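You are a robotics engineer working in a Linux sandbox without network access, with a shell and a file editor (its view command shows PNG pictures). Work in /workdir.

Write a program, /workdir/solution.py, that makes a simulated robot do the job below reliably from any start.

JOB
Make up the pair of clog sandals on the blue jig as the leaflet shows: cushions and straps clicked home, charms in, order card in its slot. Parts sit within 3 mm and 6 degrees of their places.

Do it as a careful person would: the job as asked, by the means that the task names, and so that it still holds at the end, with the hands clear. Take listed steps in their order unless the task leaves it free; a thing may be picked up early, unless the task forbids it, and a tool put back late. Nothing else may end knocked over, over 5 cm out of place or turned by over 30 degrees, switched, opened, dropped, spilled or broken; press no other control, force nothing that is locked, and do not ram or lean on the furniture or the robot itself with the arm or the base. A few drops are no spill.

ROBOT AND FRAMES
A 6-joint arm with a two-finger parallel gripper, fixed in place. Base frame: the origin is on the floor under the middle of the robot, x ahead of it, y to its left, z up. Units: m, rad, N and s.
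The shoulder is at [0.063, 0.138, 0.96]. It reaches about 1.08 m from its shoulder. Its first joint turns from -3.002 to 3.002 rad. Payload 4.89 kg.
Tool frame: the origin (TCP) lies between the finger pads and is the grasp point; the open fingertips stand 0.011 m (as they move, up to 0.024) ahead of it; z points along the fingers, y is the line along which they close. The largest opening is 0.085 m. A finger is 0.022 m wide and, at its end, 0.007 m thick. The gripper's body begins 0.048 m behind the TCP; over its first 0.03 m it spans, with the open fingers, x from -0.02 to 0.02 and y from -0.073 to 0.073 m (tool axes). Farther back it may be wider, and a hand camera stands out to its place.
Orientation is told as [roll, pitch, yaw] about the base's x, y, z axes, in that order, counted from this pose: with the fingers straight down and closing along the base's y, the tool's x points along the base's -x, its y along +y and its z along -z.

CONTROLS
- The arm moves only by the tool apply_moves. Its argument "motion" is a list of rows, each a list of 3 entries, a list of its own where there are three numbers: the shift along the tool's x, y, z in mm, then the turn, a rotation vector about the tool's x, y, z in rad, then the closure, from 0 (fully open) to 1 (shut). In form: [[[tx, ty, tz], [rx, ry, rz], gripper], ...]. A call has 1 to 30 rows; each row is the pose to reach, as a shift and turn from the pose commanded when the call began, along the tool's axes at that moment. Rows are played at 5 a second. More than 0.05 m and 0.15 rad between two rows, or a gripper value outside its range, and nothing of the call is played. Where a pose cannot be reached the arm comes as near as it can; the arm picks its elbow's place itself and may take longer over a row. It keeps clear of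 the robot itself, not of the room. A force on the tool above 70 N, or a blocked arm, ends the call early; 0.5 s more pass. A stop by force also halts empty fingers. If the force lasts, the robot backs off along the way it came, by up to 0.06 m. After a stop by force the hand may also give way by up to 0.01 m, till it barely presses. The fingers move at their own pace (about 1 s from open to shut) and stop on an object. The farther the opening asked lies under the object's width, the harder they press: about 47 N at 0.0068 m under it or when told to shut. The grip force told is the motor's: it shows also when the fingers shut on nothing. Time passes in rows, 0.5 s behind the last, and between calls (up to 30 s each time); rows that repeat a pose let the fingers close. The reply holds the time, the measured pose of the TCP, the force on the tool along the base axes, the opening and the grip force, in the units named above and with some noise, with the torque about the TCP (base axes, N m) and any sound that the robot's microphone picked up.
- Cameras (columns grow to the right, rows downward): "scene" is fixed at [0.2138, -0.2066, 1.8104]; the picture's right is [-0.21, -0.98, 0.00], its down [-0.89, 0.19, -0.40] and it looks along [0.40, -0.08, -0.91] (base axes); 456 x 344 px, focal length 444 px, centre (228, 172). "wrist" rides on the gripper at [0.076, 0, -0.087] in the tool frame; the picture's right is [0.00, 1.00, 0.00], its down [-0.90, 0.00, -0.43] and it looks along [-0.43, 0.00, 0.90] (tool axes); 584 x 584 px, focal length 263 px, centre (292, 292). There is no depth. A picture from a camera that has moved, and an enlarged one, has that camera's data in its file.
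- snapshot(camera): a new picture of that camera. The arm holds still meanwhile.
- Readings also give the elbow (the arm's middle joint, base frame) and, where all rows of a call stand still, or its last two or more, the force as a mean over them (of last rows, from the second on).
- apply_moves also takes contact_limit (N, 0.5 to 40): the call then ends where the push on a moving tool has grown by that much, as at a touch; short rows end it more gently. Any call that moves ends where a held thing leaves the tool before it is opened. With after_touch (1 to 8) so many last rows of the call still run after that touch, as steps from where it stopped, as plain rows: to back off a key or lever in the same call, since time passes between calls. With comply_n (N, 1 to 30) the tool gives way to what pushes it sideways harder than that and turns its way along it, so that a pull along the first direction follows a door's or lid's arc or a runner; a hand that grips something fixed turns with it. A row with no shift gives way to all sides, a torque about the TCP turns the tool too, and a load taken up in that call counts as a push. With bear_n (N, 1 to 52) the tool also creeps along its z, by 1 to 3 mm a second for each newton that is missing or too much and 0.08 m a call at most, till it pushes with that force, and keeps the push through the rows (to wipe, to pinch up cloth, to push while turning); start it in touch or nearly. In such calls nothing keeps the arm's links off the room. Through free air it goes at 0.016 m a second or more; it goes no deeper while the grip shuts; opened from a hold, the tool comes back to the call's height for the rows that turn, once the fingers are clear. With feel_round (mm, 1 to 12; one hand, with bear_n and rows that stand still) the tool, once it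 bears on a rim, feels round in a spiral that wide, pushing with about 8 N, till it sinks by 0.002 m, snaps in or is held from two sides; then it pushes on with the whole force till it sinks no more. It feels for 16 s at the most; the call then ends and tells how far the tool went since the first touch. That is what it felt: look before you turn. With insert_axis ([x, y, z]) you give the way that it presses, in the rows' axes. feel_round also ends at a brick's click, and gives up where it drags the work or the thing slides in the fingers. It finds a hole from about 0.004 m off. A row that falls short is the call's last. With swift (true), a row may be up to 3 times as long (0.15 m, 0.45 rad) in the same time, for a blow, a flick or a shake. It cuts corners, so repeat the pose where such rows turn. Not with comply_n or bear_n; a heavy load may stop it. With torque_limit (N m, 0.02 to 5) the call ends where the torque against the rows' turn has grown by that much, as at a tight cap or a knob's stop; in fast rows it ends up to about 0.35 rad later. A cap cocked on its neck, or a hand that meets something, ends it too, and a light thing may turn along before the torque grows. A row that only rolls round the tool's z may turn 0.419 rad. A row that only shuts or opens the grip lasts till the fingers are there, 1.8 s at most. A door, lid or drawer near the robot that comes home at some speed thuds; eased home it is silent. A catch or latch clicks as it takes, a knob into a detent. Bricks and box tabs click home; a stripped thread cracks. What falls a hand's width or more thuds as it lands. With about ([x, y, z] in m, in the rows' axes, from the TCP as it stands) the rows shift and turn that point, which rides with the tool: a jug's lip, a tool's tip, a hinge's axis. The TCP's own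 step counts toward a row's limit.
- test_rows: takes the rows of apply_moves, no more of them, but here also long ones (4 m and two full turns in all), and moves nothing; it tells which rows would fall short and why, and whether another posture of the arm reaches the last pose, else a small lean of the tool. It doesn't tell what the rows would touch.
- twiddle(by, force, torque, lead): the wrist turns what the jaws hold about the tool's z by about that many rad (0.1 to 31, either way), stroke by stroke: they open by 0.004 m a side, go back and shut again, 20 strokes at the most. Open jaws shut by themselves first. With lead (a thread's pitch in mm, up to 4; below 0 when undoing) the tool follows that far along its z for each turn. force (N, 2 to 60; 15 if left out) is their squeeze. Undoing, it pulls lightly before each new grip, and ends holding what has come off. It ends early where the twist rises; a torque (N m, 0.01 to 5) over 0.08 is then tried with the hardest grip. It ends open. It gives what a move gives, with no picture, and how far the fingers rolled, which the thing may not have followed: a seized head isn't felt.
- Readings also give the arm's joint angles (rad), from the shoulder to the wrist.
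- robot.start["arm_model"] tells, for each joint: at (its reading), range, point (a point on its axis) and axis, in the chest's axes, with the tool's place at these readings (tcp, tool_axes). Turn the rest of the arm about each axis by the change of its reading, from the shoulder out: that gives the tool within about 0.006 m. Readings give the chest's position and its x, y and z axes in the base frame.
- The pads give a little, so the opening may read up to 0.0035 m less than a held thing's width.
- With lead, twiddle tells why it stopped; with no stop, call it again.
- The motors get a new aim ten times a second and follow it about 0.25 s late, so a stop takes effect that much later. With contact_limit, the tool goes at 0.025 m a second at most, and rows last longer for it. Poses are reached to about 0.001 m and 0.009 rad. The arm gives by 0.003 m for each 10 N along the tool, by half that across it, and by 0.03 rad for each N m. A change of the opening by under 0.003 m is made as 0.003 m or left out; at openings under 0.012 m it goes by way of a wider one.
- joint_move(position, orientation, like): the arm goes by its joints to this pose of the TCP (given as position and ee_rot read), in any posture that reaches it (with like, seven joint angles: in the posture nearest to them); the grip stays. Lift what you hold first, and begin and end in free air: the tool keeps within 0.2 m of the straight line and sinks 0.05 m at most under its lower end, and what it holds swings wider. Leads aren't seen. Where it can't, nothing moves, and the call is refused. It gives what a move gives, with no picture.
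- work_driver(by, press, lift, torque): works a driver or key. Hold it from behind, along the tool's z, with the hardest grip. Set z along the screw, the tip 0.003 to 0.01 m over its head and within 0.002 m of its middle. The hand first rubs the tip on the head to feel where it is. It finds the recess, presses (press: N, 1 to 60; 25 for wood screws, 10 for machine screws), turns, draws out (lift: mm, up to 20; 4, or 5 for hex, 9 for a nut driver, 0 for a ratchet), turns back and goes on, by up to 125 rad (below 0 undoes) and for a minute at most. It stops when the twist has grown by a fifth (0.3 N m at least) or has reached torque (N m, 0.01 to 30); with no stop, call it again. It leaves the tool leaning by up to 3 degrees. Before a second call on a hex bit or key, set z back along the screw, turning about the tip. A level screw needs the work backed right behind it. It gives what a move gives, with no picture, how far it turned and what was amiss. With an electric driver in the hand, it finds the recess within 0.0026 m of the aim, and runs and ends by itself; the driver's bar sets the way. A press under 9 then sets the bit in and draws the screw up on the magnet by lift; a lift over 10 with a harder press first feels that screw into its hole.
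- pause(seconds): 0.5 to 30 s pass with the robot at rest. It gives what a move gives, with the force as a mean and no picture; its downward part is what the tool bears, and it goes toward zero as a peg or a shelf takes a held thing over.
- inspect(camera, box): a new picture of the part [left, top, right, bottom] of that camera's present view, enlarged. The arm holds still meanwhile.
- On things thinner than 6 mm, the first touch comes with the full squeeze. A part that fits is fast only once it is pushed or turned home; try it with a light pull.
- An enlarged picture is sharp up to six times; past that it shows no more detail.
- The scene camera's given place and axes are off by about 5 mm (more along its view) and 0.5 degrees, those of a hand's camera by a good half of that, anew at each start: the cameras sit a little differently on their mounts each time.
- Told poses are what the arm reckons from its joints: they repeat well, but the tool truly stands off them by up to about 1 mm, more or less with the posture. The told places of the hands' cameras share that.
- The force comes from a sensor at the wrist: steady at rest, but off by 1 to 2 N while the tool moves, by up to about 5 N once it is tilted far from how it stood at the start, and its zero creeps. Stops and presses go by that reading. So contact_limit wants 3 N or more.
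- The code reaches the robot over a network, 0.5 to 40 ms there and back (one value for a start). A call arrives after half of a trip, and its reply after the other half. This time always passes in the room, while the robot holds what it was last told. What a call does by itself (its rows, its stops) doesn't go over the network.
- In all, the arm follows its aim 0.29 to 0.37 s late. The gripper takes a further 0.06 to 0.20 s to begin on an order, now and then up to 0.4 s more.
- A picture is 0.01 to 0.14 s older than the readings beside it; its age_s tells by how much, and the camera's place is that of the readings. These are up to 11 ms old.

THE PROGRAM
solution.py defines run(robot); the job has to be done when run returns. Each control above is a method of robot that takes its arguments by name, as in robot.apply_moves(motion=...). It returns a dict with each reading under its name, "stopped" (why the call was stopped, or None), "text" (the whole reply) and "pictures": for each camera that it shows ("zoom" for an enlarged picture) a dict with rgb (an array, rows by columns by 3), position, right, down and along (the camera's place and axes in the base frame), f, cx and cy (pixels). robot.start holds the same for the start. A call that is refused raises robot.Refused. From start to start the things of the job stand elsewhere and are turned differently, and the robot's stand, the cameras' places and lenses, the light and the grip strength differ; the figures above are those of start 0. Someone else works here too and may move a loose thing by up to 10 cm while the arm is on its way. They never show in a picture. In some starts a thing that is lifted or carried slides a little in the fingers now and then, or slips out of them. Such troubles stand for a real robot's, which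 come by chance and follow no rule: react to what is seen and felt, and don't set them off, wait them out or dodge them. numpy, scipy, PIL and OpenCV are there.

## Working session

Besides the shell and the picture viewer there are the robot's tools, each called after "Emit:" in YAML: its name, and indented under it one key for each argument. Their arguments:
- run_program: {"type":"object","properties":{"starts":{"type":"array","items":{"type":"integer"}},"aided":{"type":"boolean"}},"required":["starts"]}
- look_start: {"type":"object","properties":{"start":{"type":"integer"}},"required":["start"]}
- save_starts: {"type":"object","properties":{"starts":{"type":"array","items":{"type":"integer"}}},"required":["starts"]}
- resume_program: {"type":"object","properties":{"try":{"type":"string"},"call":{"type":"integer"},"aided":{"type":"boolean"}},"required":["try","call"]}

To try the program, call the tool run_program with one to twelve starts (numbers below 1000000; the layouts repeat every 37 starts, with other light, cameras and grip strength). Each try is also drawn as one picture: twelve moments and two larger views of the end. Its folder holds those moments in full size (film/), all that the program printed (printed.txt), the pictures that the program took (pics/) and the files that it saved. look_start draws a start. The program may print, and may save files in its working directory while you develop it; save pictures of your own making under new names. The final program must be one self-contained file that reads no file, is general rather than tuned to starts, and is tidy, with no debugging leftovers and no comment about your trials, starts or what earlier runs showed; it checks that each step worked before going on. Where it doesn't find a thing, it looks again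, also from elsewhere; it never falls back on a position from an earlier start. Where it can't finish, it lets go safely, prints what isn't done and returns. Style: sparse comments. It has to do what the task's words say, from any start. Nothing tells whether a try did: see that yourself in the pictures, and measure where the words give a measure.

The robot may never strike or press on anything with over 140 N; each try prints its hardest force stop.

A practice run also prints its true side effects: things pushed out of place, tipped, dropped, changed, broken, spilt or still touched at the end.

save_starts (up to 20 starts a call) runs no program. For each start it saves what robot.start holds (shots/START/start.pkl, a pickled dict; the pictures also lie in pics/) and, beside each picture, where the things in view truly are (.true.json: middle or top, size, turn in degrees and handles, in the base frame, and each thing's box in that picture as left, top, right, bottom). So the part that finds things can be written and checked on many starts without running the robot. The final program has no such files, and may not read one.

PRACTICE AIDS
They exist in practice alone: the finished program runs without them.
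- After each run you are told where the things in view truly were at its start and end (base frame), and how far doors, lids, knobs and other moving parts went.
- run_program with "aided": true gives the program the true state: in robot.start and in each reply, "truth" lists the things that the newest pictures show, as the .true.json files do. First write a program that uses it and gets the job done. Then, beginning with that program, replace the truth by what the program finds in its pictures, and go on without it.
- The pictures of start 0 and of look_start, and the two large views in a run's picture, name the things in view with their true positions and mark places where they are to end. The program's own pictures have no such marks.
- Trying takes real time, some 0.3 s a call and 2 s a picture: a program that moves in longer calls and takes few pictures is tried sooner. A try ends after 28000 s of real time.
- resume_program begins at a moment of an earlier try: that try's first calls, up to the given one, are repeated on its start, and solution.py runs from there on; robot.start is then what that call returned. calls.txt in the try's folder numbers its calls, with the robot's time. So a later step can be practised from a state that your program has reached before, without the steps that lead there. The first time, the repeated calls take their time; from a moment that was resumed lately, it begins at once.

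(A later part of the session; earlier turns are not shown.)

```bash
cd /workdir; cat dev/geom.py dev/models.py dev/parts.py
```

```text
from copy import copy
import numpy as np
import cv2
from scipy.spatial.transform import Rotation

EX, EY, EZ = np.eye(3)
NEAREST = 30.0


def unit(v):
    v = np.asarray(v, float)
    return v / np.maximum(np.linalg.norm(v, axis=-1, keepdims=True), 1e-12)


def turn(vector):
    return cv2.Rodrigues(np.asarray(vector, float))[0]


def rotvec(R):
    return Rotation.from_matrix(R[:3, :3]).as_rotvec()


def pose(p=(0, 0, 0), R=None):
    T = np.eye(4)
    T[:3, 3] = p
    if R is not None:
        T[:3, :3] = R
    return T


def spin(axis, degrees):
    return pose(R=turn(unit(axis) * np.radians(degrees)))


def inv(T):
    return pose(-T[:3, :3].T @ T[:3, 3], T[:3, :3].T)


def apply(T, points):
    return np.asarray(points, float) @ T[:3, :3].T + T[:3, 3]


def nudge(T, step):
    """Shift T by step[:3] and turn it about its own origin by step[3:], in the outer axes."""
    return pose(T[:3, 3] + step[:3], turn(step[3:]) @ T[:3, :3])


def offset(A, B):
    """The nudge that takes A to B."""
    return np.r_[B[:3, 3] - A[:3, 3], rotvec(B[:3, :3] @ A[:3, :3].T)]


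def angle(a, b):
    return np.degrees(np.arccos(np.clip(np.dot(unit(a), unit(b)), -1, 1)))


def level(outline, z):
    outline = np.asarray(outline, float)
    return np.c_[outline, np.full(len(outline), float(z))]


def circle(r, x=0.0, y=0.0, n=20):
    a = np.arange(n) * 2 * np.pi / n
    return np.c_[x + r * np.cos(a), y + r * np.sin(a)]


def rectangle(x0, x1, y0, y1):
    return np.array([[x0, y0], [x1, y0], [x1, y1], [x0, y1]], float)


def lattice(xs, ys, zs):
    return np.stack(np.meshgrid(xs, ys, zs), -1).reshape(-1, 3).astype(float)


class Shape:
    """A triangle mesh with its edges and the outlines of marks and holes on it."""

    def __init__(self):
        self.triangles, self.paints, self.lines = [], [], []

    def loft(self, rings, paint=0):
        rings = np.array(rings, float)
        m, n = rings.shape[:2]
        V = rings.reshape(-1, 3)
        faces = [[i * n + j, i * n + (j + 1) % n, (i + 1) * n + (j + 1) % n, (i + 1) * n + j]
                 for i in range(m - 1) for j in range(n)]
        faces += [list(range(n))[::-1], list(range((m - 1) * n, m * n))]
        areas = [np.cross(V[f], np.roll(V[f], -1, 0)).sum(0) for f in faces]
        sign = np.sign(sum(a @ V[f[0]] for a, f in zip(areas, faces)))
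        sides = {}
        for f, area in zip(faces, areas):
            f = f if sign > 0 else f[::-1]
            if len(f) == 4:
                self.triangles += [V[f[:3]], V[[f[0], f[2], f[3]]]]
            else:
                self.triangles += [np.array([V[f].mean(0), V[a], V[b]]) for a, b in zip(f, f[1:] + f[:1])]
            for a, b in zip(f, f[1:] + f[:1]):
                sides.setdefault((min(a, b), max(a, b)), []).append(unit(area * sign))
        self.paints += [paint] * (len(self.triangles) - len(self.paints))
        for (a, b), (n1, n2) in sides.items():
            self.lines.append(np.r_[V[a], V[b], n1, n2, n1 @ n2 < 0.6, paint])
        return self

    def box(self, x0, x1, y0, y1, z0, z1, paint=0):
        return self.loft([level(rectangle(x0, x1, y0, y1), z) for z in (z0, z1)], paint)

    def lathe(self, profile, x=0.0, y=0.0, n=20, paint=0):
        return self.loft([level(circle(r, x, y, n), z) for r, z in profile], paint)

    def mark(self, ring, normal=EZ, closed=True):
        for a, b in list(zip(ring, np.roll(ring, -1, 0)))[:None if closed else -1]:
            self.lines.append(np.r_[a, b, normal, normal, 2, -1])
        return self

    def done(self):
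        self.triangles, self.paints = np.array(self.triangles), np.array(self.paints)
        lines = np.array(self.lines)
        self.a, self.b, self.n1, self.n2 = (lines[:, i:i + 3] for i in (0, 3, 6, 9))
        self.crease, self.paint = lines[:, 12].astype(int), lines[:, 13].astype(int)
        t = self.triangles
        self.normals = np.cross(t[:, 1] - t[:, 0], t[:, 2] - t[:, 0])
        self.vertices = np.unique(t.reshape(-1, 3).round(3), axis=0)
        volumes = np.linalg.det(t)
        self.centroid = volumes @ t.sum(1) / (4 * volumes.sum())
        return self

    def dust(self, step):
        """Points all over the surface, about that far apart, the corners among them."""
        points = [self.vertices]
        for t in self.triangles:
            n = int(np.linalg.norm(t - np.roll(t, 1, 0), axis=1).max() / step * 1.5) + 1
            points.append(np.array([(i, j, n - i - j) for i in range(n + 1) for j in range(n + 1 - i)]) / n @ t)
        points = np.concatenate(points)
        return points[np.unique(np.rint(points / step), axis=0, return_index=True)[1]]

    def hides(self, eye, points, slack=0.4):
        """Which points this shape hides from the eye, all in the shape's frame."""
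        front = np.einsum('ij,ij->i', self.normals, eye - self.triangles[:, 0]) > 0
        t, normals = self.triangles[front] - eye, self.normals[front]
        rays = points - eye
        inside = np.ones((len(points), len(t)), bool)
        for i in range(3):
            inside &= rays @ np.cross(t[:, i], t[:, (i + 1) % 3]).T < 0
        i, j = np.nonzero(inside)
        part = np.einsum('ij,ij->i', normals[j], t[j, 0]) / np.einsum('ij,ij->i', normals[j], rays[i])
        hidden = np.zeros(len(points), bool)
        hidden[i[(part > 0) & ((1 - part) * np.linalg.norm(rays[i], axis=1) > slack)]] = True
        return hidden


class View:
    """A picture with its camera: T takes camera axes (right, down, along) to the outer frame."""

    def __init__(self, picture, T):
        self.T, self.rgb = T, np.asarray(picture['rgb'])
        self.f, self.centre = picture['f'], np.array([picture['cx'], picture['cy']]) - 0.5
        self.tone = cv2.GaussianBlur((self.rgb.astype(np.float32) / 255) ** 2, (0, 0), 0.9)
        self.blockers, self.odds = [], None

    def seen_from(self, frame):
        view = copy(self)
        view.T, view.blockers = inv(frame) @ self.T, [(shape, inv(frame) @ T) for shape, T in self.blockers]
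        return view

    def project(self, points):
        q = (np.asarray(points, float) - self.T[:3, 3]) @ self.T[:3, :3]
        return q[..., :2] / np.maximum(q[..., 2:], 1e-3) * self.f + self.centre

    def rays(self, pixels):
        q = (np.asarray(pixels, float) - self.centre) / self.f
        return unit(np.concatenate([q, np.ones_like(q[..., :1])], -1) @ self.T[:3, :3].T)

    def on_plane(self, pixels, z):
        rays = self.rays(pixels)
        return self.T[:3, 3] + rays * ((z - self.T[2, 3]) / np.minimum(rays[..., 2:], -1e-3))

    def contains(self, pixels, border=2):
        size = np.array(self.rgb.shape[1::-1])
        return ((pixels > border) & (pixels < size - 1 - border)).all(-1)

    def scale(self, point):
        """Pixels for each millimetre at that point."""
        return self.f / max((point - self.T[:3, 3]) @ self.T[:3, 2], 1.0)


def sample(image, pixels):
    pixels = pixels.astype(np.float32)
    return cv2.remap(image, pixels[..., 0], pixels[..., 1], cv2.INTER_LINEAR, borderMode=cv2.BORDER_REPLICATE)


def draw(canvas, shape, T, view, corner=(0, 0), zoom=1.0, paint=None):
    """Paint the shape into the canvas, which shows the picture from that corner on at that zoom."""
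    T = inv(view.T) @ T
    triangles = apply(T, shape.triangles)
    front = np.nonzero((np.einsum('ij,ij->i', shape.normals @ T[:3, :3].T, triangles[:, 0]) < 0)
                       & (triangles[..., 2].max(1) > NEAREST))[0]
    front = front[np.argsort(-np.linalg.norm(triangles[front].mean(1), axis=1))]

    def pixels(q):
        flat = (q[..., :2] / np.maximum(q[..., 2:], NEAREST) * view.f + view.centre - corner + 0.5) * zoom - 0.5
        return np.int32(flat * 16)

    cut = (triangles[front, :, 2].min(1) < NEAREST).tolist()
    for i, outline, own, behind in zip(front, pixels(triangles[front]), shape.paints[front].tolist(), cut):
        if behind:
            ring = []
            for a, b in zip(triangles[i], np.roll(triangles[i], -1, 0)):
                ring += [a] if a[2] > NEAREST else []
                ring += [a + (b - a) * (NEAREST - a[2]) / (b[2] - a[2])] if (a[2] > NEAREST) != (b[2] > NEAREST) else []
            outline = pixels(np.array(ring))
        cv2.fillConvexPoly(canvas, outline, own if paint is None else paint, 8, 4)
    return canvas


def edge_points(shape, T, view, count=260, creases=True, others=()):
    """Visible points on the shape's edges: edge numbers, places along them, and kinds (0 outline, 1 crease, 2 mark)."""
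    eye = apply(inv(T), view.T[:3, 3])
    sight = unit(eye - shape.a)
    f1, f2 = (np.einsum('ij,ij->i', n, sight) for n in (shape.n1, shape.n2))
    kind = np.where((f1 > 0) != (f2 > 0), 0, -1)
    kind[(shape.crease == 1) & (f1 > 0.1) & (f2 > 0.1) & creases] = 1
    kind[(shape.crease == 2) & (f1 > 0.25)] = 2
    k = np.nonzero(kind >= 0)[0]
    length = np.linalg.norm(view.project(apply(T, shape.a[k])) - view.project(apply(T, shape.b[k])), axis=1)
    length = np.minimum(length, 1500) * np.array([1, 0.6, 1.5])[kind[k]]
    ends = np.cumsum(length)
    at = (np.arange(count) + 0.5) / count * ends[-1]
    i = np.searchsorted(ends, at)
    part = 1 - (ends[i] - at) / length[i]
    k = k[i]
    points = shape.a[k] + part[:, None] * (shape.b[k] - shape.a[k])
    outer = apply(T, points)
    keep = view.contains(view.project(outer)) & ~shape.hides(eye, points)
    for other, To in [*view.blockers, *others]:
        keep &= ~other.hides(apply(inv(To), view.T[:3, 3]), apply(inv(To), outer))
    return k[keep], part[keep], kind[k[keep]]


def edge_frame(shape, T, view, k, part):
    """Places, pixels and outward picture normals of edge points."""
    along = shape.b[k] - shape.a[k]
    points = apply(T, shape.a[k] + part[:, None] * along)
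    pixels = view.project(points)
    tangent = unit(view.project(points + 0.1 * unit(along) @ T[:3, :3].T) - pixels)
    normal = np.c_[-tangent[:, 1], tangent[:, 0]]
    out = view.project(points + 0.1 * (shape.n1[k] + shape.n2[k]) @ T[:3, :3].T) - pixels
    return points, pixels, normal * np.where((normal * out).sum(1) < 0, -1, 1)[:, None]


def find_edges(view, pixels, normal, reach, paints=None):
    """For each point, how far along its normal the likeliest edge lies, and its contrast."""
    n = int(np.ceil(reach)) + 2
    steps = np.arange(-n, n + 1.0)
    line = pixels[:, None] + steps[:, None] * normal[:, None]
    side = np.c_[-normal[:, 1], normal[:, 0]][:, None] * 1.5
    tone = sum(sample(view.tone, line + s * side) for s in (-1, 0, 1)) / 3
    change = tone[:, 2:] - tone[:, :-2]
    grey = change.mean(2, keepdims=True)
    slope = np.sqrt(grey[..., 0] ** 2 + 2 * ((change - grey) ** 2).sum(2))
    light = (tone[:, 4:] + tone[:, :-4]).mean(2) + 0.03
    left, mid, right = slope[:, :-2], slope[:, 1:-1], slope[:, 2:]
    steps = steps[2:-2]
    contrast = np.where((mid >= left) & (mid > right), mid / light, 0)
    score = contrast / (contrast + 0.15) * np.exp(-0.7 * (steps / reach) ** 2)
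    if paints is not None and view.odds is not None:
        for paint in np.unique(paints[(paints >= 0) & (paints < len(view.odds))]):
            at = np.clip(np.rint(line[paints == paint]), 0, len(view.rgb) - 1).astype(int)
            odds = np.tanh(np.float32(view.odds[paint][at[..., 1], at[..., 0]]) / 2)
            score[paints == paint] *= 1 + 0.35 * (odds[:, :-4] - odds[:, 4:])
    i, j = np.arange(len(pixels)), score.argmax(1)
    bend = np.minimum(left[i, j] - 2 * mid[i, j] + right[i, j], -1e-9)
    return steps[j] + np.clip(0.5 * (left[i, j] - right[i, j]) / bend, -0.5, 0.5), contrast[i, j]
from geom import *

BLACK, BROWN, TAN, CREAM, RED, LEATHER, WHITE, YELLOW, GOLD, STEEL, KHAKI, SHADE, BLUE, PINE, OAK, GREY, FLOOR, OTHER = range(18)

HEEL_SIDE = np.array([(-29.2, 7.2), (-27.3, 11.6), (-24.2, 15.7), (-20.2, 19.1), (-15.1, 22.1), (-9.1, 24.8),
                      (-2, 26.4), (4, 27.0), (29.3, 27.7)])
CUSHION_SIDE = np.array([(25.2, 3.5), (24.2, 8.8), (22.2, 13.3), (19.2, 16.8), (14.2, 19.6), (7, 20.9)])
# Along the right sole: x, the two sides' y, top and bottom.
SOLE_SECTIONS = np.array([
    (-30.3, -2.3, 2.3, 40, 24), (-28, -10.4, 10.4, 40, 24), (-24, -15.6, 15.6, 40, 24), (-18, -20, 20, 40, 24),
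    (-10, -23.8, 23.8, 40, 24), (0, -26, 26, 40, 24), (15, -27.3, 27, 40, 24), (30, -29.1, 27.3, 39.6, 24),
    (45, -30.3, 25.9, 38.1, 23), (60, -31.7, 23.6, 33.1, 17.2), (75, -33.4, 23.4, 26.8, 9.4),
    (90, -35.2, 26.3, 22.4, 3.2), (105, -36.3, 30.6, 22, 0), (120, -37.5, 36.2, 22, 0), (135, -37.9, 39.8, 22, 0),
    (150, -36.3, 40, 22, 0), (165, -32.7, 39.2, 22, 0), (178, -27.2, 36.8, 22, 0), (189, -20.3, 33.1, 22, 0),
    (197, -13, 27.8, 22, 1), (203, -4.3, 22.8, 22, 2), (206.6, 3.6, 15.6, 22, 2)])
TOE_SLOTS, INSTEP_SLOTS = (160.8, 3.5, 10.5), (112.7, -3.3, 8.5)
TOE_ARCH = [(22, 39.4), (28.8, 39.1), (35.4, 36.9), (39.7, 32.3), (41, 26.7), (40.2, 21.4), (37.7, 16.6),
            (34.2, 12.2), (29.2, 8.8)]
INSTEP_ARCH = [(22, 49.4), (28.6, 49.1), (35.1, 46.5), (39.6, 40.7), (41, 33.5), (40.3, 26.6), (38.3, 20.3),
               (35.1, 14.6), (29.8, 9.4)]
TABLE, JIG_TOP, POCKET_X, POCKET_Y, CARD_X = -9.0, 15.0, -98.5, 56.3, 135.0
CARD_RACK = pose([147, -200, 3])


def mirrored(side):
    return np.r_[side * [1, -1], side[::-1]]


def tip_shape():
    shape = Shape().loft([level(mirrored(HEEL_SIDE), z) for z in (0, 8)], BLACK)
    for x in (-12, 12):
        shape.lathe([(3, 8), (3, 43.3), (1.8, 45)], x, n=14, paint=STEEL)
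    return shape.done()


def heel_shape():
    shape = Shape().loft([level(mirrored(HEEL_SIDE), z) for z in (0, 16)], BROWN)
    for x in (-12, 12):
        shape.mark(level(circle(3.52, x), 16)).mark(level(circle(3.52, x), 0), -EZ)
    return shape.done()


def sole_shape(side):
    shape = Shape().loft([[(x, -side * a, low), (x, -side * b, low), (x, -side * b, top), (x, -side * a, top)]
                          for x, a, b, top, low in SOLE_SECTIONS], TAN)
    for x in (-12, 12):
        shape.mark(level(circle(3.4, x), 40))
    for x, y, half in (TOE_SLOTS, INSTEP_SLOTS):
        for y in (-side * y - 28, -side * y + 28):
            shape.mark(level(rectangle(x - half, x + half, y - 2.2, y + 2.2), 22))
    return shape.done()


def cushion_shape(stretch=(1, 1)):
    outline = mirrored(np.r_[CUSHION_SIDE, CUSHION_SIDE[::-1] * [-1, 1]]) * stretch
    shape = Shape().loft([level(outline, z) for z in (0, 7.3)], SHADE)
    return shape.loft([level(outline * k, z) for k, z in ((0.995, 7.3), (0.96, 8.4), (0.9, 9))], CREAM).done()


def strap_shape(arch, half, tab, holes, paint):
    arch = np.array(arch)
    path = np.r_[arch[::-1] * [-1, 1], arch]
    steps = unit(np.diff(path, axis=0))
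    inward = unit(np.r_[steps[:1], steps] + np.r_[steps, steps[-1:]])[:, ::-1] * [1, -1]
    shape = Shape().loft([[(-half, *o), (half, *o), (half, *i), (-half, *i)]
                          for o, i in zip(path, path + 3.05 * inward)], paint)
    for y in (-28, 28):
        shape.box(-tab, tab, y - 1.6, y + 1.6, 0, 10.6, BLACK)
    for y in holes:
        shape.mark(level(circle(2.97, 0, y), arch[0, 1])).mark(level(circle(2.97, 0, y), arch[0, 1] - 3), -EZ)
    return shape.done()


def stem(shape):
    return shape.lathe([(1.6, 0), (2.6, 1.5), (2.6, 8)], n=14, paint=GOLD).done()


def daisy_shape():
    petals = circle(1, n=48) * np.tile([10.8, 10.58, 10.1, 9.38, 10.1, 10.58], 8)[:, None]
    shape = Shape().loft([level(petals * k, z) for k, z in ((1, 8.4), (1, 15.27), (0.869, 16.73))], WHITE)
    return stem(shape.lathe([(4.44, 16.73), (4.02, 18.62), (2.22, 19.53)], n=16, paint=YELLOW))


def stud_shape():
    return stem(Shape().lathe([(9.02, 8), (9.02, 16.1), (6.97, 19.55), (3, 21.1)], n=28, paint=GOLD))


def card_shape():
    return Shape().box(-0.8, 0.8, -25, 25, 0, 45, KHAKI).done()


def jig_shape(pockets):
    shape = Shape().loft([level(rectangle(i - 149.7, 149.7 - i, i - 119.7, 119.7 - i), z)
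                          for i, z in ((0.4, 0), (0, 0.4), (0, 14.3), (0.4, 14.7))], BLUE)
    shape.box(CARD_X - 10.8, CARD_X + 10.8, -31.9, 31.9, 14.7, 28.7, BLUE)
    shape.mark(level(rectangle(CARD_X - 1.4, CARD_X + 1.4, -25.7, 25.7), 28.7))
    shape.mark(level([(25.5, 66.4), (54.7, 66.4), (54.7, 59.9), (30.6, 59.9), (30.6, 44.2), (25.5, 44.2)], 14.7))
    shape.mark(level([(36, -50.3), (25.5, -50.3), (25.5, -44), (54.7, -44), (54.7, -58)], 14.7), closed=False)
    x0, x1 = POCKET_X - 30.1, POCKET_X + 30.1
    for y in (-POCKET_Y, POCKET_Y) if pockets else ():
        for bar in ((x0 - 3.8, x1 + 3.8, y - 32.8, y - 29), (x0 - 3.8, x1 + 3.8, y + 29, y + 32.8),
                    (x0 - 3.8, x0, y - 29, y + 29), (x1, x1 + 3.8, y - 29, y + 29)):
            shape.box(*bar, 14.7, 18.8, BLUE)
    return shape.done()


def bench_shapes():
    """The table, the board and what stands fixed on them, in the jig's frame; last comes the neighbours' place."""
    boxes = [(-209.5, 590, -1100, 475, -30, TABLE, GREY), (-179.5, 179.5, -439.7, 439.7, TABLE, 0, PINE),
             (135, 159, -230, -170, 0, 13.8, OAK)]
    for side in (-1, 1):
        boxes.append((8.4, 161.8, side * 410 - 13.7, side * 410 + 13.7, 0, 13.8, OAK))
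        boxes.append((-125, -111, side * 200 - 20, side * 200 + 20, 0, 24, OAK))
    boxes += [(x - 15, x + 15, y - 15, y + 15, TABLE, 16, OTHER) for x in (121, 184, 247) for y in (-528, -592, -656)]
    return [Shape().box(*box).done() for box in boxes]


def leaflet_shape():
    shape = Shape().loft([[(0, y, TABLE), (0, y, -3), (150, y, 258), (240, y, TABLE)] for y in (-210.5, 210.5)], OTHER)
    face = spin(EY, -60)
    for y in (-201, -100.5, 0, 100.5, 201):
        shape.mark(apply(face, [(7, y, 0), (270, y, 0)]) - 3 * EZ, face[:3, 2], closed=False)
    for x in (7, 95, 183, 270):
        shape.mark(apply(face, [(x, -201, 0), (x, 201, 0)]) - 3 * EZ, face[:3, 2], closed=False)
    return shape.done()
from models import *


def leaning(axis, degrees, count):
    """Directions at that angle from the axis, evenly round it."""
    across = unit(np.cross(axis, [0.0, 1.0, 0.0] if abs(axis[1]) < 0.9 else EX))
    return [turn(axis * 2 * np.pi * i / count) @ turn(across * np.radians(degrees)) @ axis for i in range(count)]


def tipped(R, up):
    """R turned the shortest way so that its own direction `up` points up."""
    axis = np.cross(R @ up, EZ)
    return turn(unit(axis if np.linalg.norm(axis) > 1e-6 else EX) * np.radians(angle(R @ up, EZ))) @ R


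class Kind:
    """A kind of part: its shape, the paints that betray it, and the ways up in which it can lie on a flat top."""

    def __init__(self, name, shape, count, paints, ups, lean=0):
        self.name, self.shape, self.count, self.paints, self.ups = name, shape, count, paints, unit(ups)
        low, high = shape.vertices.min(0), shape.vertices.max(0)
        self.middle, self.size = (low + high) / 2, np.linalg.norm(high - low)
        self.small, self.large = bool(self.size < 40), bool(self.size > 150)
        self.dust = shape.dust(2 if self.small else 6 if self.large else 3)
        self.telling = (YELLOW, GOLD) if self.small else paints[:1]
        self.least = 8 if self.small else 2000 if self.large else 60
        self.reaches = (2.5, 1.5, 1) if self.small else (12, 8, 5, 3, 2, 1.2) if self.large else (5, 3, 2, 1.2)
        yaws = 12 if self.small else 90 if self.large else 30
        ups = list(self.ups) + (leaning(self.ups[0], lean, 4) if lean else [])
        self.lies = [turn(EZ * 2 * np.pi * i / yaws) @ tipped(np.eye(3), up) for up in ups for i in range(yaws)]

    def stances(self, R):
        """The ways of lying on a flat top that come near this orientation."""
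        ups = self.ups
        if self.small:
            ups = ups @ turn(-EZ * np.arctan2(R[2, 1], R[2, 0]))
        elif self.name.endswith('strap'):
            ups = np.r_[ups, [-EX]]
        return [tipped(R, up) for up in ups if angle(R @ up, EZ) < 38]


def charm_ups(*tilts):
    return [turn(EY * np.radians(tilt)) @ EZ for tilt in tilts]


TIP = Kind('heel tip', tip_shape(), 2, (BLACK, STEEL), [EZ, -EX, (0, 1, -0.65), (0, -1, -0.65)], 15)
HEEL = Kind('heel', heel_shape(), 2, (BROWN,), [EZ, -EX, EY], 15)
LEFT_SOLE = Kind('left sole', sole_shape(1), 1, (TAN,), [EZ])
RIGHT_SOLE = Kind('right sole', sole_shape(-1), 1, (TAN,), [EZ])
CUSHION = Kind('cushion', cushion_shape(), 2, (CREAM,), [EZ], 20)
TOE_STRAP = Kind('toe strap', strap_shape(TOE_ARCH, 15, 9.7, (-13.5, 13.5), RED), 2, (RED, BLACK), [EX, EZ, -EZ], 18)
INSTEP_STRAP = Kind('instep strap', strap_shape(INSTEP_ARCH, 12, 7.65, (0,), LEATHER), 2, (LEATHER, BLACK), [EX, EZ, -EZ], 18)
DAISY = Kind('daisy', daisy_shape(), 4, (WHITE, YELLOW, GOLD), charm_ups(0, 43, 90, 160, 180))
STUD = Kind('stud', stud_shape(), 2, (GOLD,), charm_ups(0, 48, 90, 160, 180))
CARD = Kind('order card', card_shape(), 1, (KHAKI,), [EX])
JIG_KIND = Kind('jig', jig_shape(True), 1, (BLUE,), [EZ])
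KINDS = [LEFT_SOLE, RIGHT_SOLE, TOE_STRAP, TIP, CUSHION, HEEL, INSTEP_STRAP, CARD, DAISY, STUD]
```

```bash
cd /workdir; cat dev/vision.py dev/arm.py
```

```text
from parts import *


def boldness(view, pixels, normal, pitch):
    """For each trial placing of an outline, how well it lies on edges of the picture."""
    tone = cv2.GaussianBlur(np.sqrt(view.tone), (0, 0), pitch * 0.7)
    a, b = (sample(tone, pixels + s * pitch * normal) for s in (-1, 1))
    contrast = np.linalg.norm(a - b, axis=2) / ((a + b).mean(2) + 0.1)
    return (contrast / (contrast + 0.15)).mean(1)


def outline_of(shape, T, view):
    return edge_frame(shape, T, view, *edge_points(shape, T, view, 200, creases=False)[:2])


def slide(shape, T, view, reach):
    """The picture shift, up to reach pixels, that lays the shape's edges best on the picture's."""
    _, pixels, normal = outline_of(shape, T, view)
    if len(pixels) < 10:
        return np.zeros(2)
    pitch = max(1.0, reach / 16)
    grid = np.arange(-reach, reach + 0.1, pitch)
    shifts = lattice(grid, grid, [0])[:, :2]
    return shifts[boldness(view, pixels + shifts[:, None], normal, pitch).argmax()]


def camera_shift(shape, T, view):
    """The shift of the camera, along its own axes, that lays the shape's edges best on the picture's."""
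    points, _, normal = outline_of(shape, T, view)
    shifts, pitch = lattice(range(-12, 13), range(-12, 13), range(-20, 21)), 0.6 * view.scale(points.mean(0))
    scores = [boldness(view, view.project(points - some[:, None] @ view.T[:3, :3].T), normal, pitch) for some in np.array_split(shifts, 20)]
    return shifts[np.concatenate(scores).argmax()]


def slips(shape, T, view, pivot, count=3):
    """The likeliest poses of a part that has slid between the pads, from T; all in the tool's frame."""
    points, _, normal = outline_of(shape, T, view)
    if len(points) < 10:
        return []
    pitch, shifts = max(1.0, 0.5 * view.scale(pivot)), lattice(range(-10, 11), [0], range(-5, 16))
    reach = np.linalg.norm((points - pivot)[:, ::2], axis=1).max()
    found = []
    for tilt in np.arange(-0.45, 0.45, max(1.2 / reach, 0.02)):
        R = turn(EY * tilt)
        scores = boldness(view, view.project((points - pivot) @ R.T + pivot + shifts[:, None]), normal, pitch)
        found.append((scores.max(), tilt, pose(pivot + shifts[scores.argmax()], R) @ pose(-pivot) @ T))
    best = []
    for _, tilt, P in sorted(found, key=lambda f: -f[0]):
        if len(best) < count and all(abs(tilt - other) * reach > 3 for other, _ in best):
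            best.append((tilt, P))
    return [P for _, P in best]


def match_edges(shape, T, view, reach, shift=0.0, count=260, others=()):
    """Points on the shape's edges with the picture edges found for them: points, targets, normals, weights."""
    k, part, kind = edge_points(shape, T, view, count, others=others)
    if len(k) == 0:
        return np.zeros((0, 3)), np.zeros((0, 2)), np.zeros((0, 2)), np.zeros(0)
    points, pixels, normal = edge_frame(shape, T, view, k, part)
    along, contrast = find_edges(view, pixels + shift, normal, reach, np.where(kind == 0, shape.paint[k], -1))
    weight = contrast ** 2 / (contrast ** 2 + 0.06 ** 2) * np.array([1, 0.4, 1])[kind]
    return points, pixels + shift + along[:, None] * normal, normal, weight


FREE = np.array([30, 30, 30, 1, 1, 1.0])
FLAT = np.array([30, 30, 30, 1e-4, 1e-4, 1.0])


class Fit:
    def __init__(self, T, score, seen):
        self.T, self.score, self.seen = T, score, seen


def refine(shape, T, views, reaches, spread=FREE, count=260, others=()):
    """Fit the shape's pose to the pictures. Reaches are in millimetres; spread is the doubt about the given pose."""
    first = T
    for reach in reaches:
        matches = []
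        for view in views:
            scale = view.scale(T[:3, 3])
            points, *rest = match_edges(shape, T, view, max(2.0, reach * scale), count=count, others=others)
            matches.append((view, scale, apply(inv(T), points), *rest))
        for _ in range(3):
            H, g = np.diag(1 / spread ** 2), offset(T, first) / spread ** 2
            for view, scale, points, targets, normal, weight in matches:
                points = apply(T, points)
                q = apply(inv(view.T), points)
                slope = np.c_[normal, -(normal * q[:, :2]).sum(1) / q[:, 2]] * (view.f / q[:, 2:]) @ view.T[:3, :3].T
                J = np.c_[slope, np.cross(points - T[:3, 3], slope)] / scale
                error = ((targets - view.project(points)) * normal).sum(1) / scale
                width = max(reach / 2.5, 0.8 / scale)
                w = weight / (1 + (error / width) ** 2) ** 1.5 / (8 * width ** 2)
                H, g = H + J.T @ (J * w[:, None]), g + J.T @ (w * error)
            T = nudge(T, np.linalg.solve(H, g))
    return Fit(T, *agreement(shape, T, views, count, others))


def agreement(shape, T, views, count=260, others=()):
    """The share of the shape's visible outline that lies on an edge of the pictures, and how much of it shows."""
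    hits = []
    for view in views:
        k, part, _ = edge_points(shape, T, view, count, False, others)
        if len(k):
            _, pixels, normal = edge_frame(shape, T, view, k, part)
            near = max(1.2, 0.4 * view.scale(T[:3, 3]))
            along, contrast = find_edges(view, pixels, normal, 2 * near)
            hits.append(contrast ** 2 / (contrast ** 2 + 0.05 ** 2) / (1 + (along / near) ** 4))
    hits = np.concatenate(hits + [np.zeros(0)])
    return (hits.mean() if len(hits) > 15 else 0.0), len(hits) / (count * len(views))
from scene import *

DOWNWARD = np.diag([-1.0, 1.0, -1.0])
MOUNT = pose([76.32, 0, -86.75], np.array([[0, 1, 0], [-0.90259, 0, -0.43051], [-0.43051, 0, 0.90259]]).T)
FULL_OPEN = 85.2
ROLL_LIMIT, SWING_LIMIT = 2.98, 1.8


class Trouble(Exception):
    """Something went wrong; the step can be begun again."""


def check(stopped):
    if stopped:
        raise Trouble(stopped)


def finger_reach(width):
    """How far the fingertips stand ahead of the TCP at that opening."""
    return np.interp(width, [0, 10, 21, 32, 42, 53, 64, 75, 85.2], [24, 24.3, 24.1, 23.6, 22.6, 20.8, 18.2, 15, 11.2])


def pads_shape(width):
    bend = np.radians(np.linspace(0, 90, 5))
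    corner = np.c_[6.3 + 4.7 * np.cos(bend), 4.7 * np.sin(bend) - 4.7]
    x, z = np.r_[[(11, -37.4)], corner, corner[::-1] * [-1, 1], [(-11, -37.4)]].T
    shape = Shape()
    for side in (-1, 1):
        shape.loft([np.c_[x, np.full(len(x), side * (width / 2 + t)), z + finger_reach(width)] for t in (0, 6.55)], BLACK)
    return shape.done()


def linkage_shape(width):
    """The rest of the gripper, roughly, as far as it can hide things from the wrist camera."""
    shape, h, tip = Shape(), width / 2, finger_reach(width)
    for s in (-1, 1):
        shape.box(-8.5, 8.5, s * (h + 6.7), s * (h + 15), tip - 45, tip - 9)
        shape.box(-14, 14, s * (h + 1.5), s * (h + 34), tip - 75, tip - 37.6)
        shape.loft([level(rectangle(-20.5, 20.5, s * y - 8.5, s * y + 8.5), z) for y, z in ((13, -80), (h + 8, tip - 38))])
    return shape.box(-32, 32, -40, 40, -84, -64).done()


def picture_pose(picture):
    axes = np.array([picture['right'], picture['down'], picture['along']], float).T
    return pose(np.array(picture['position']) * 1000, Rotation.from_matrix(axes).as_matrix())


class Kinematics:
    """The arm in its elbow-up posture. All functions take poses in the work frame, one or many."""

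    UPPER, FORE, SIDE, WRIST, HAND = 425.0, 392.0, 134.0, 100.0, 242.0

    def __init__(self, start):
        self.shoulder = (np.array(start['chest position']) + start['arm_model']['point'][0]) * 1000
        self.left, self.shunned, self.zero = EY, [], 0.0

    def frame(self, tcp, z):
        centre = tcp - self.HAND * z
        d = centre - self.shoulder
        span = np.maximum(np.hypot(d[..., 0], d[..., 1]), self.SIDE + 1)
        swing = np.arctan2(d[..., 1], d[..., 0]) - np.arcsin(self.SIDE / span)
        left = np.stack([-np.sin(swing), np.cos(swing), 0 * swing], -1)
        return centre, left, unit(np.cross(left, z))

    def truly(self, T, zero):
        """Where the tool stands when the arm reckons it at T and the fifth joint's zero is off by that angle."""
        axis = self.frame(T[:3, 3], T[:3, 2])[2] * zero
        return nudge(T, np.r_[np.cross(axis, self.HAND * T[:3, 2]), axis])

    def roll(self, T):
        back = self.frame(T[..., :3, 3], T[..., :3, 2])[2]
        return np.arctan2(-(back * T[..., :3, 1]).sum(-1), (back * T[..., :3, 0]).sum(-1))

    def with_roll(self, tcp, z, roll):
        z = unit(z)
        x = turn(z * roll) @ self.frame(tcp, z)[2]
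        return pose(tcp, np.c_[x, np.cross(z, x), z])

    def links(self, T, leeway=0.0):
        """Whether the pose is in reach, and points along the wrist and forearm. Leeway 1 uses up half the margins."""
        z = T[..., :3, 2]
        centre, left, back = self.frame(T[..., :3, 3], z)
        knuckle = centre + self.WRIST * back
        wrist = knuckle - self.SIDE * left
        span = np.linalg.norm(wrist - self.shoulder, axis=-1, keepdims=True)
        ahead = (wrist - self.shoulder) / span
        along = (span ** 2 + self.UPPER ** 2 - self.FORE ** 2) / (2 * span)
        elbow = self.shoulder + ahead * along + np.cross(ahead, left) * np.sqrt(np.maximum(self.UPPER ** 2 - along ** 2, 0))
        ok = (span[..., 0] < self.UPPER + self.FORE - 6 + 3 * leeway) & (span[..., 0] > 260 - 10 * leeway)
        ok &= (np.abs(self.roll(T)) < ROLL_LIMIT + 0.035 * leeway) & (np.abs((left * z).sum(-1) - 0.06) < 0.875 + 0.018 * leeway)
        ok &= left @ self.left > np.cos(SWING_LIMIT + 0.025 * leeway)
        for P in self.shunned if not leeway else ():
            ok &= (np.linalg.norm(T[..., :3, 3] - P[:3, 3], axis=-1) > 40) | ((T[..., :3, :3] * P[:3, :3]).sum((-1, -2)) < 2.9)
        chain = [centre + 85 * z, centre, knuckle, wrist, wrist + 0.4 * (elbow - wrist)]
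        return ok, np.stack([a + k * (b - a) for a, b in zip(chain, chain[1:]) for k in (0, 1 / 3, 2 / 3)] + chain[-1:], -2)


class Hand:
    """Moves the tool and takes pictures. Poses are in millimetres, in the work frame."""

    def __init__(self, robot):
        self.robot, self.arm = robot, Kinematics(robot.start)
        self.base, self.mount, self.told_error = np.eye(4), MOUNT, np.zeros(6)
        self.asked, self.clicks = FULL_OPEN, 0
        self.read(robot.start)
        self.aim = self.T

    def set_frame(self, T):
        """Make T, given in the present work frame, the new work frame."""
        self.base, self.T, self.aim = (inv(T) @ A for A in (self.base, self.T, self.aim))
        self.arm.shoulder, self.arm.left = apply(inv(T), self.arm.shoulder), self.arm.left @ T[:3, :3]
        self.told_error = (self.told_error.reshape(2, 3) @ T[:3, :3]).ravel()

    def shift_zero(self, angle):
        self.arm.zero += angle
        self.T, self.aim = self.arm.truly(self.T, angle), self.arm.truly(self.aim, angle)

    def read(self, reply):
        self.reply = reply
        R = Rotation.from_euler('xyz', reply['ee_rot']).as_matrix() @ DOWNWARD
        self.T = self.arm.truly(self.base @ pose(np.array(reply['position']) * 1000, R), self.arm.zero)
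        self.force = self.base[:3, :3] @ reply.get('mean force', reply['ft_force'])
        self.width = reply['grip_width'] * 1000
        return self.listen(reply)

    def listen(self, reply):
        sounds = reply.get('text', '').partition('heard:')[2]
        self.clicks += 'snap' in sounds or 'click' in sounds
        return reply

    def play(self, poses, width=None, **options):
        """Run through the poses. Returns why the robot stopped early, or None."""
        self.asked = self.asked if width is None else width
        closure = float(np.clip(1 - self.asked / FULL_OPEN, 0, 1))
        for i in range(0, len(poses), 30):
            chunk = poses[i:i + 30]
            start, *goals = (self.arm.truly(T, -self.arm.zero) for T in [self.aim] + chunk)
            rows = [[T[:3, 3].tolist(), rotvec(T).tolist(), closure] for T in inv(start) @ goals]
            try:
                reply = self.read(self.robot.apply_moves(motion=rows, **options))
            except self.robot.Refused as refusal:
                raise Trouble(f'a move was refused: {refusal}')
            short = np.linalg.norm(offset(self.T, chunk[-1]) * [1, 1, 1, 200, 200, 200]) > (3 if 'out of reach' in reply['text'] else 30)
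            amiss = 'the arm touched something' if 'leant on' in reply['text'] else 'the arm fell short' if short else None
            if amiss and not reply['stopped']:
                self.arm.shunned.append(poses[-1])
            if reply['stopped'] or amiss or 'bear_n' in options:
                self.aim = self.T
                return reply['stopped'] or amiss
            self.aim = chunk[-1]
        return None

    def line(self, T, step=35.0, start=None):
        start = self.aim if start is None else start
        change = offset(start, T)
        n = int(max(1, np.ceil(np.linalg.norm(change[:3]) / step), np.ceil(np.linalg.norm(change[3:]) / 0.12)))
        return [nudge(start, change * (i + 1) / n) for i in range(n)]

    def sweep(self, A, B, step=40.0):
        """Poses from A to B that keep the last joint within its range."""
        roll_a, roll_b = self.arm.roll(A), self.arm.roll(B)
        turned = abs(roll_b - roll_a) + np.radians(angle(A[:3, 2], B[:3, 2]))
        n = int(max(1, np.ceil(np.linalg.norm(B[:3, 3] - A[:3, 3]) / step), np.ceil(turned / 0.13)))
        while n < 200:
            path = [self.arm.with_roll(*(a + (b - a) * i / n for a, b in ((A[:3, 3], B[:3, 3]), (A[:3, 2], B[:3, 2]), (roll_a, roll_b))))
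                    for i in range(n + 1)]
            if all(np.linalg.norm(offset(P, Q)[3:]) < 0.145 for P, Q in zip(path, path[1:])):
                return path[1:]
            n += 1 + n // 8
        raise Trouble('the wrist cannot turn that way')

    def land(self, T, point):
        """Bring a point of the tool's frame to just where it is at T.
        Small corrections drown in the joints' play, so each is made by a hop that moves them all."""
        out = unit((T[:3, 3] - self.arm.shoulder) * [1, 1, 0])
        aside = out + np.cross(EZ, out) + EZ
        hop = nudge(T, np.r_[3 * aside + EZ, 0.012 * aside])
        for attempt in range(5):
            stopped = self.play([hop, hop, T, T])
            miss, twist = apply(self.T, point) - apply(T, point), offset(T, self.T)[3:]
            if stopped or (np.linalg.norm(miss[:2]) < 0.3 + 0.05 * attempt and np.linalg.norm(twist) < 0.009):
                break
            self.aim = nudge(self.aim, 0.6 * offset(T, self.T))
        log('   landed', attempt, miss, twist * 57.3)  #dbg
        return stopped

    def move(self, T, step=35.0, **options):
        return self.play(self.line(T, step), **options)

    def grip(self, width):
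        return self.play([self.aim] * 2, width)

    def rest(self, seconds=0.5):
        return self.read(self.robot.pause(seconds=seconds))

    def holds(self):
        return self.width > self.asked + 0.9

    def look(self, points=None, margin=0.0):
        """A wrist picture, enlarged to the given points with that margin in millimetres."""
        if points is None:
            picture = self.listen(self.robot.snapshot(camera='wrist'))['pictures']['wrist']
        else:
            first = self.robot.start['pictures']['wrist']
            size = first['rgb'].shape[0]
            q = apply(inv(self.T @ self.mount), np.reshape(points, (-1, 3)))
            depth = np.maximum(q[:, 2:], 20)
            pixels, pad = q[:, :2] / depth * first['f'] + [first['cx'], first['cy']], margin * first['f'] / depth
            low, high = np.clip((pixels - pad).min(0), 0, size), np.clip((pixels + pad).max(0), 0, size)
            side = int(np.clip((high - low).max(), size / 6 + 1, size))
            left, top = np.clip((low + high - side) / 2, 0, size - side).astype(int).tolist()
            picture = self.listen(self.robot.inspect(camera='wrist', box=[left, top, left + side, top + side]))['pictures']['zoom']
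        told = self.arm.truly(self.base @ picture_pose(picture) @ inv(MOUNT), self.arm.zero)
        tool = nudge(told, -self.told_error)
        view = View(picture, tool @ self.mount)
        view.tool, view.told_error = tool, offset(self.T, told)
        view.width = self.width  #dbg
        view.blockers = [(pads_shape(self.width), tool), (linkage_shape(self.width), tool)]
        return view
```

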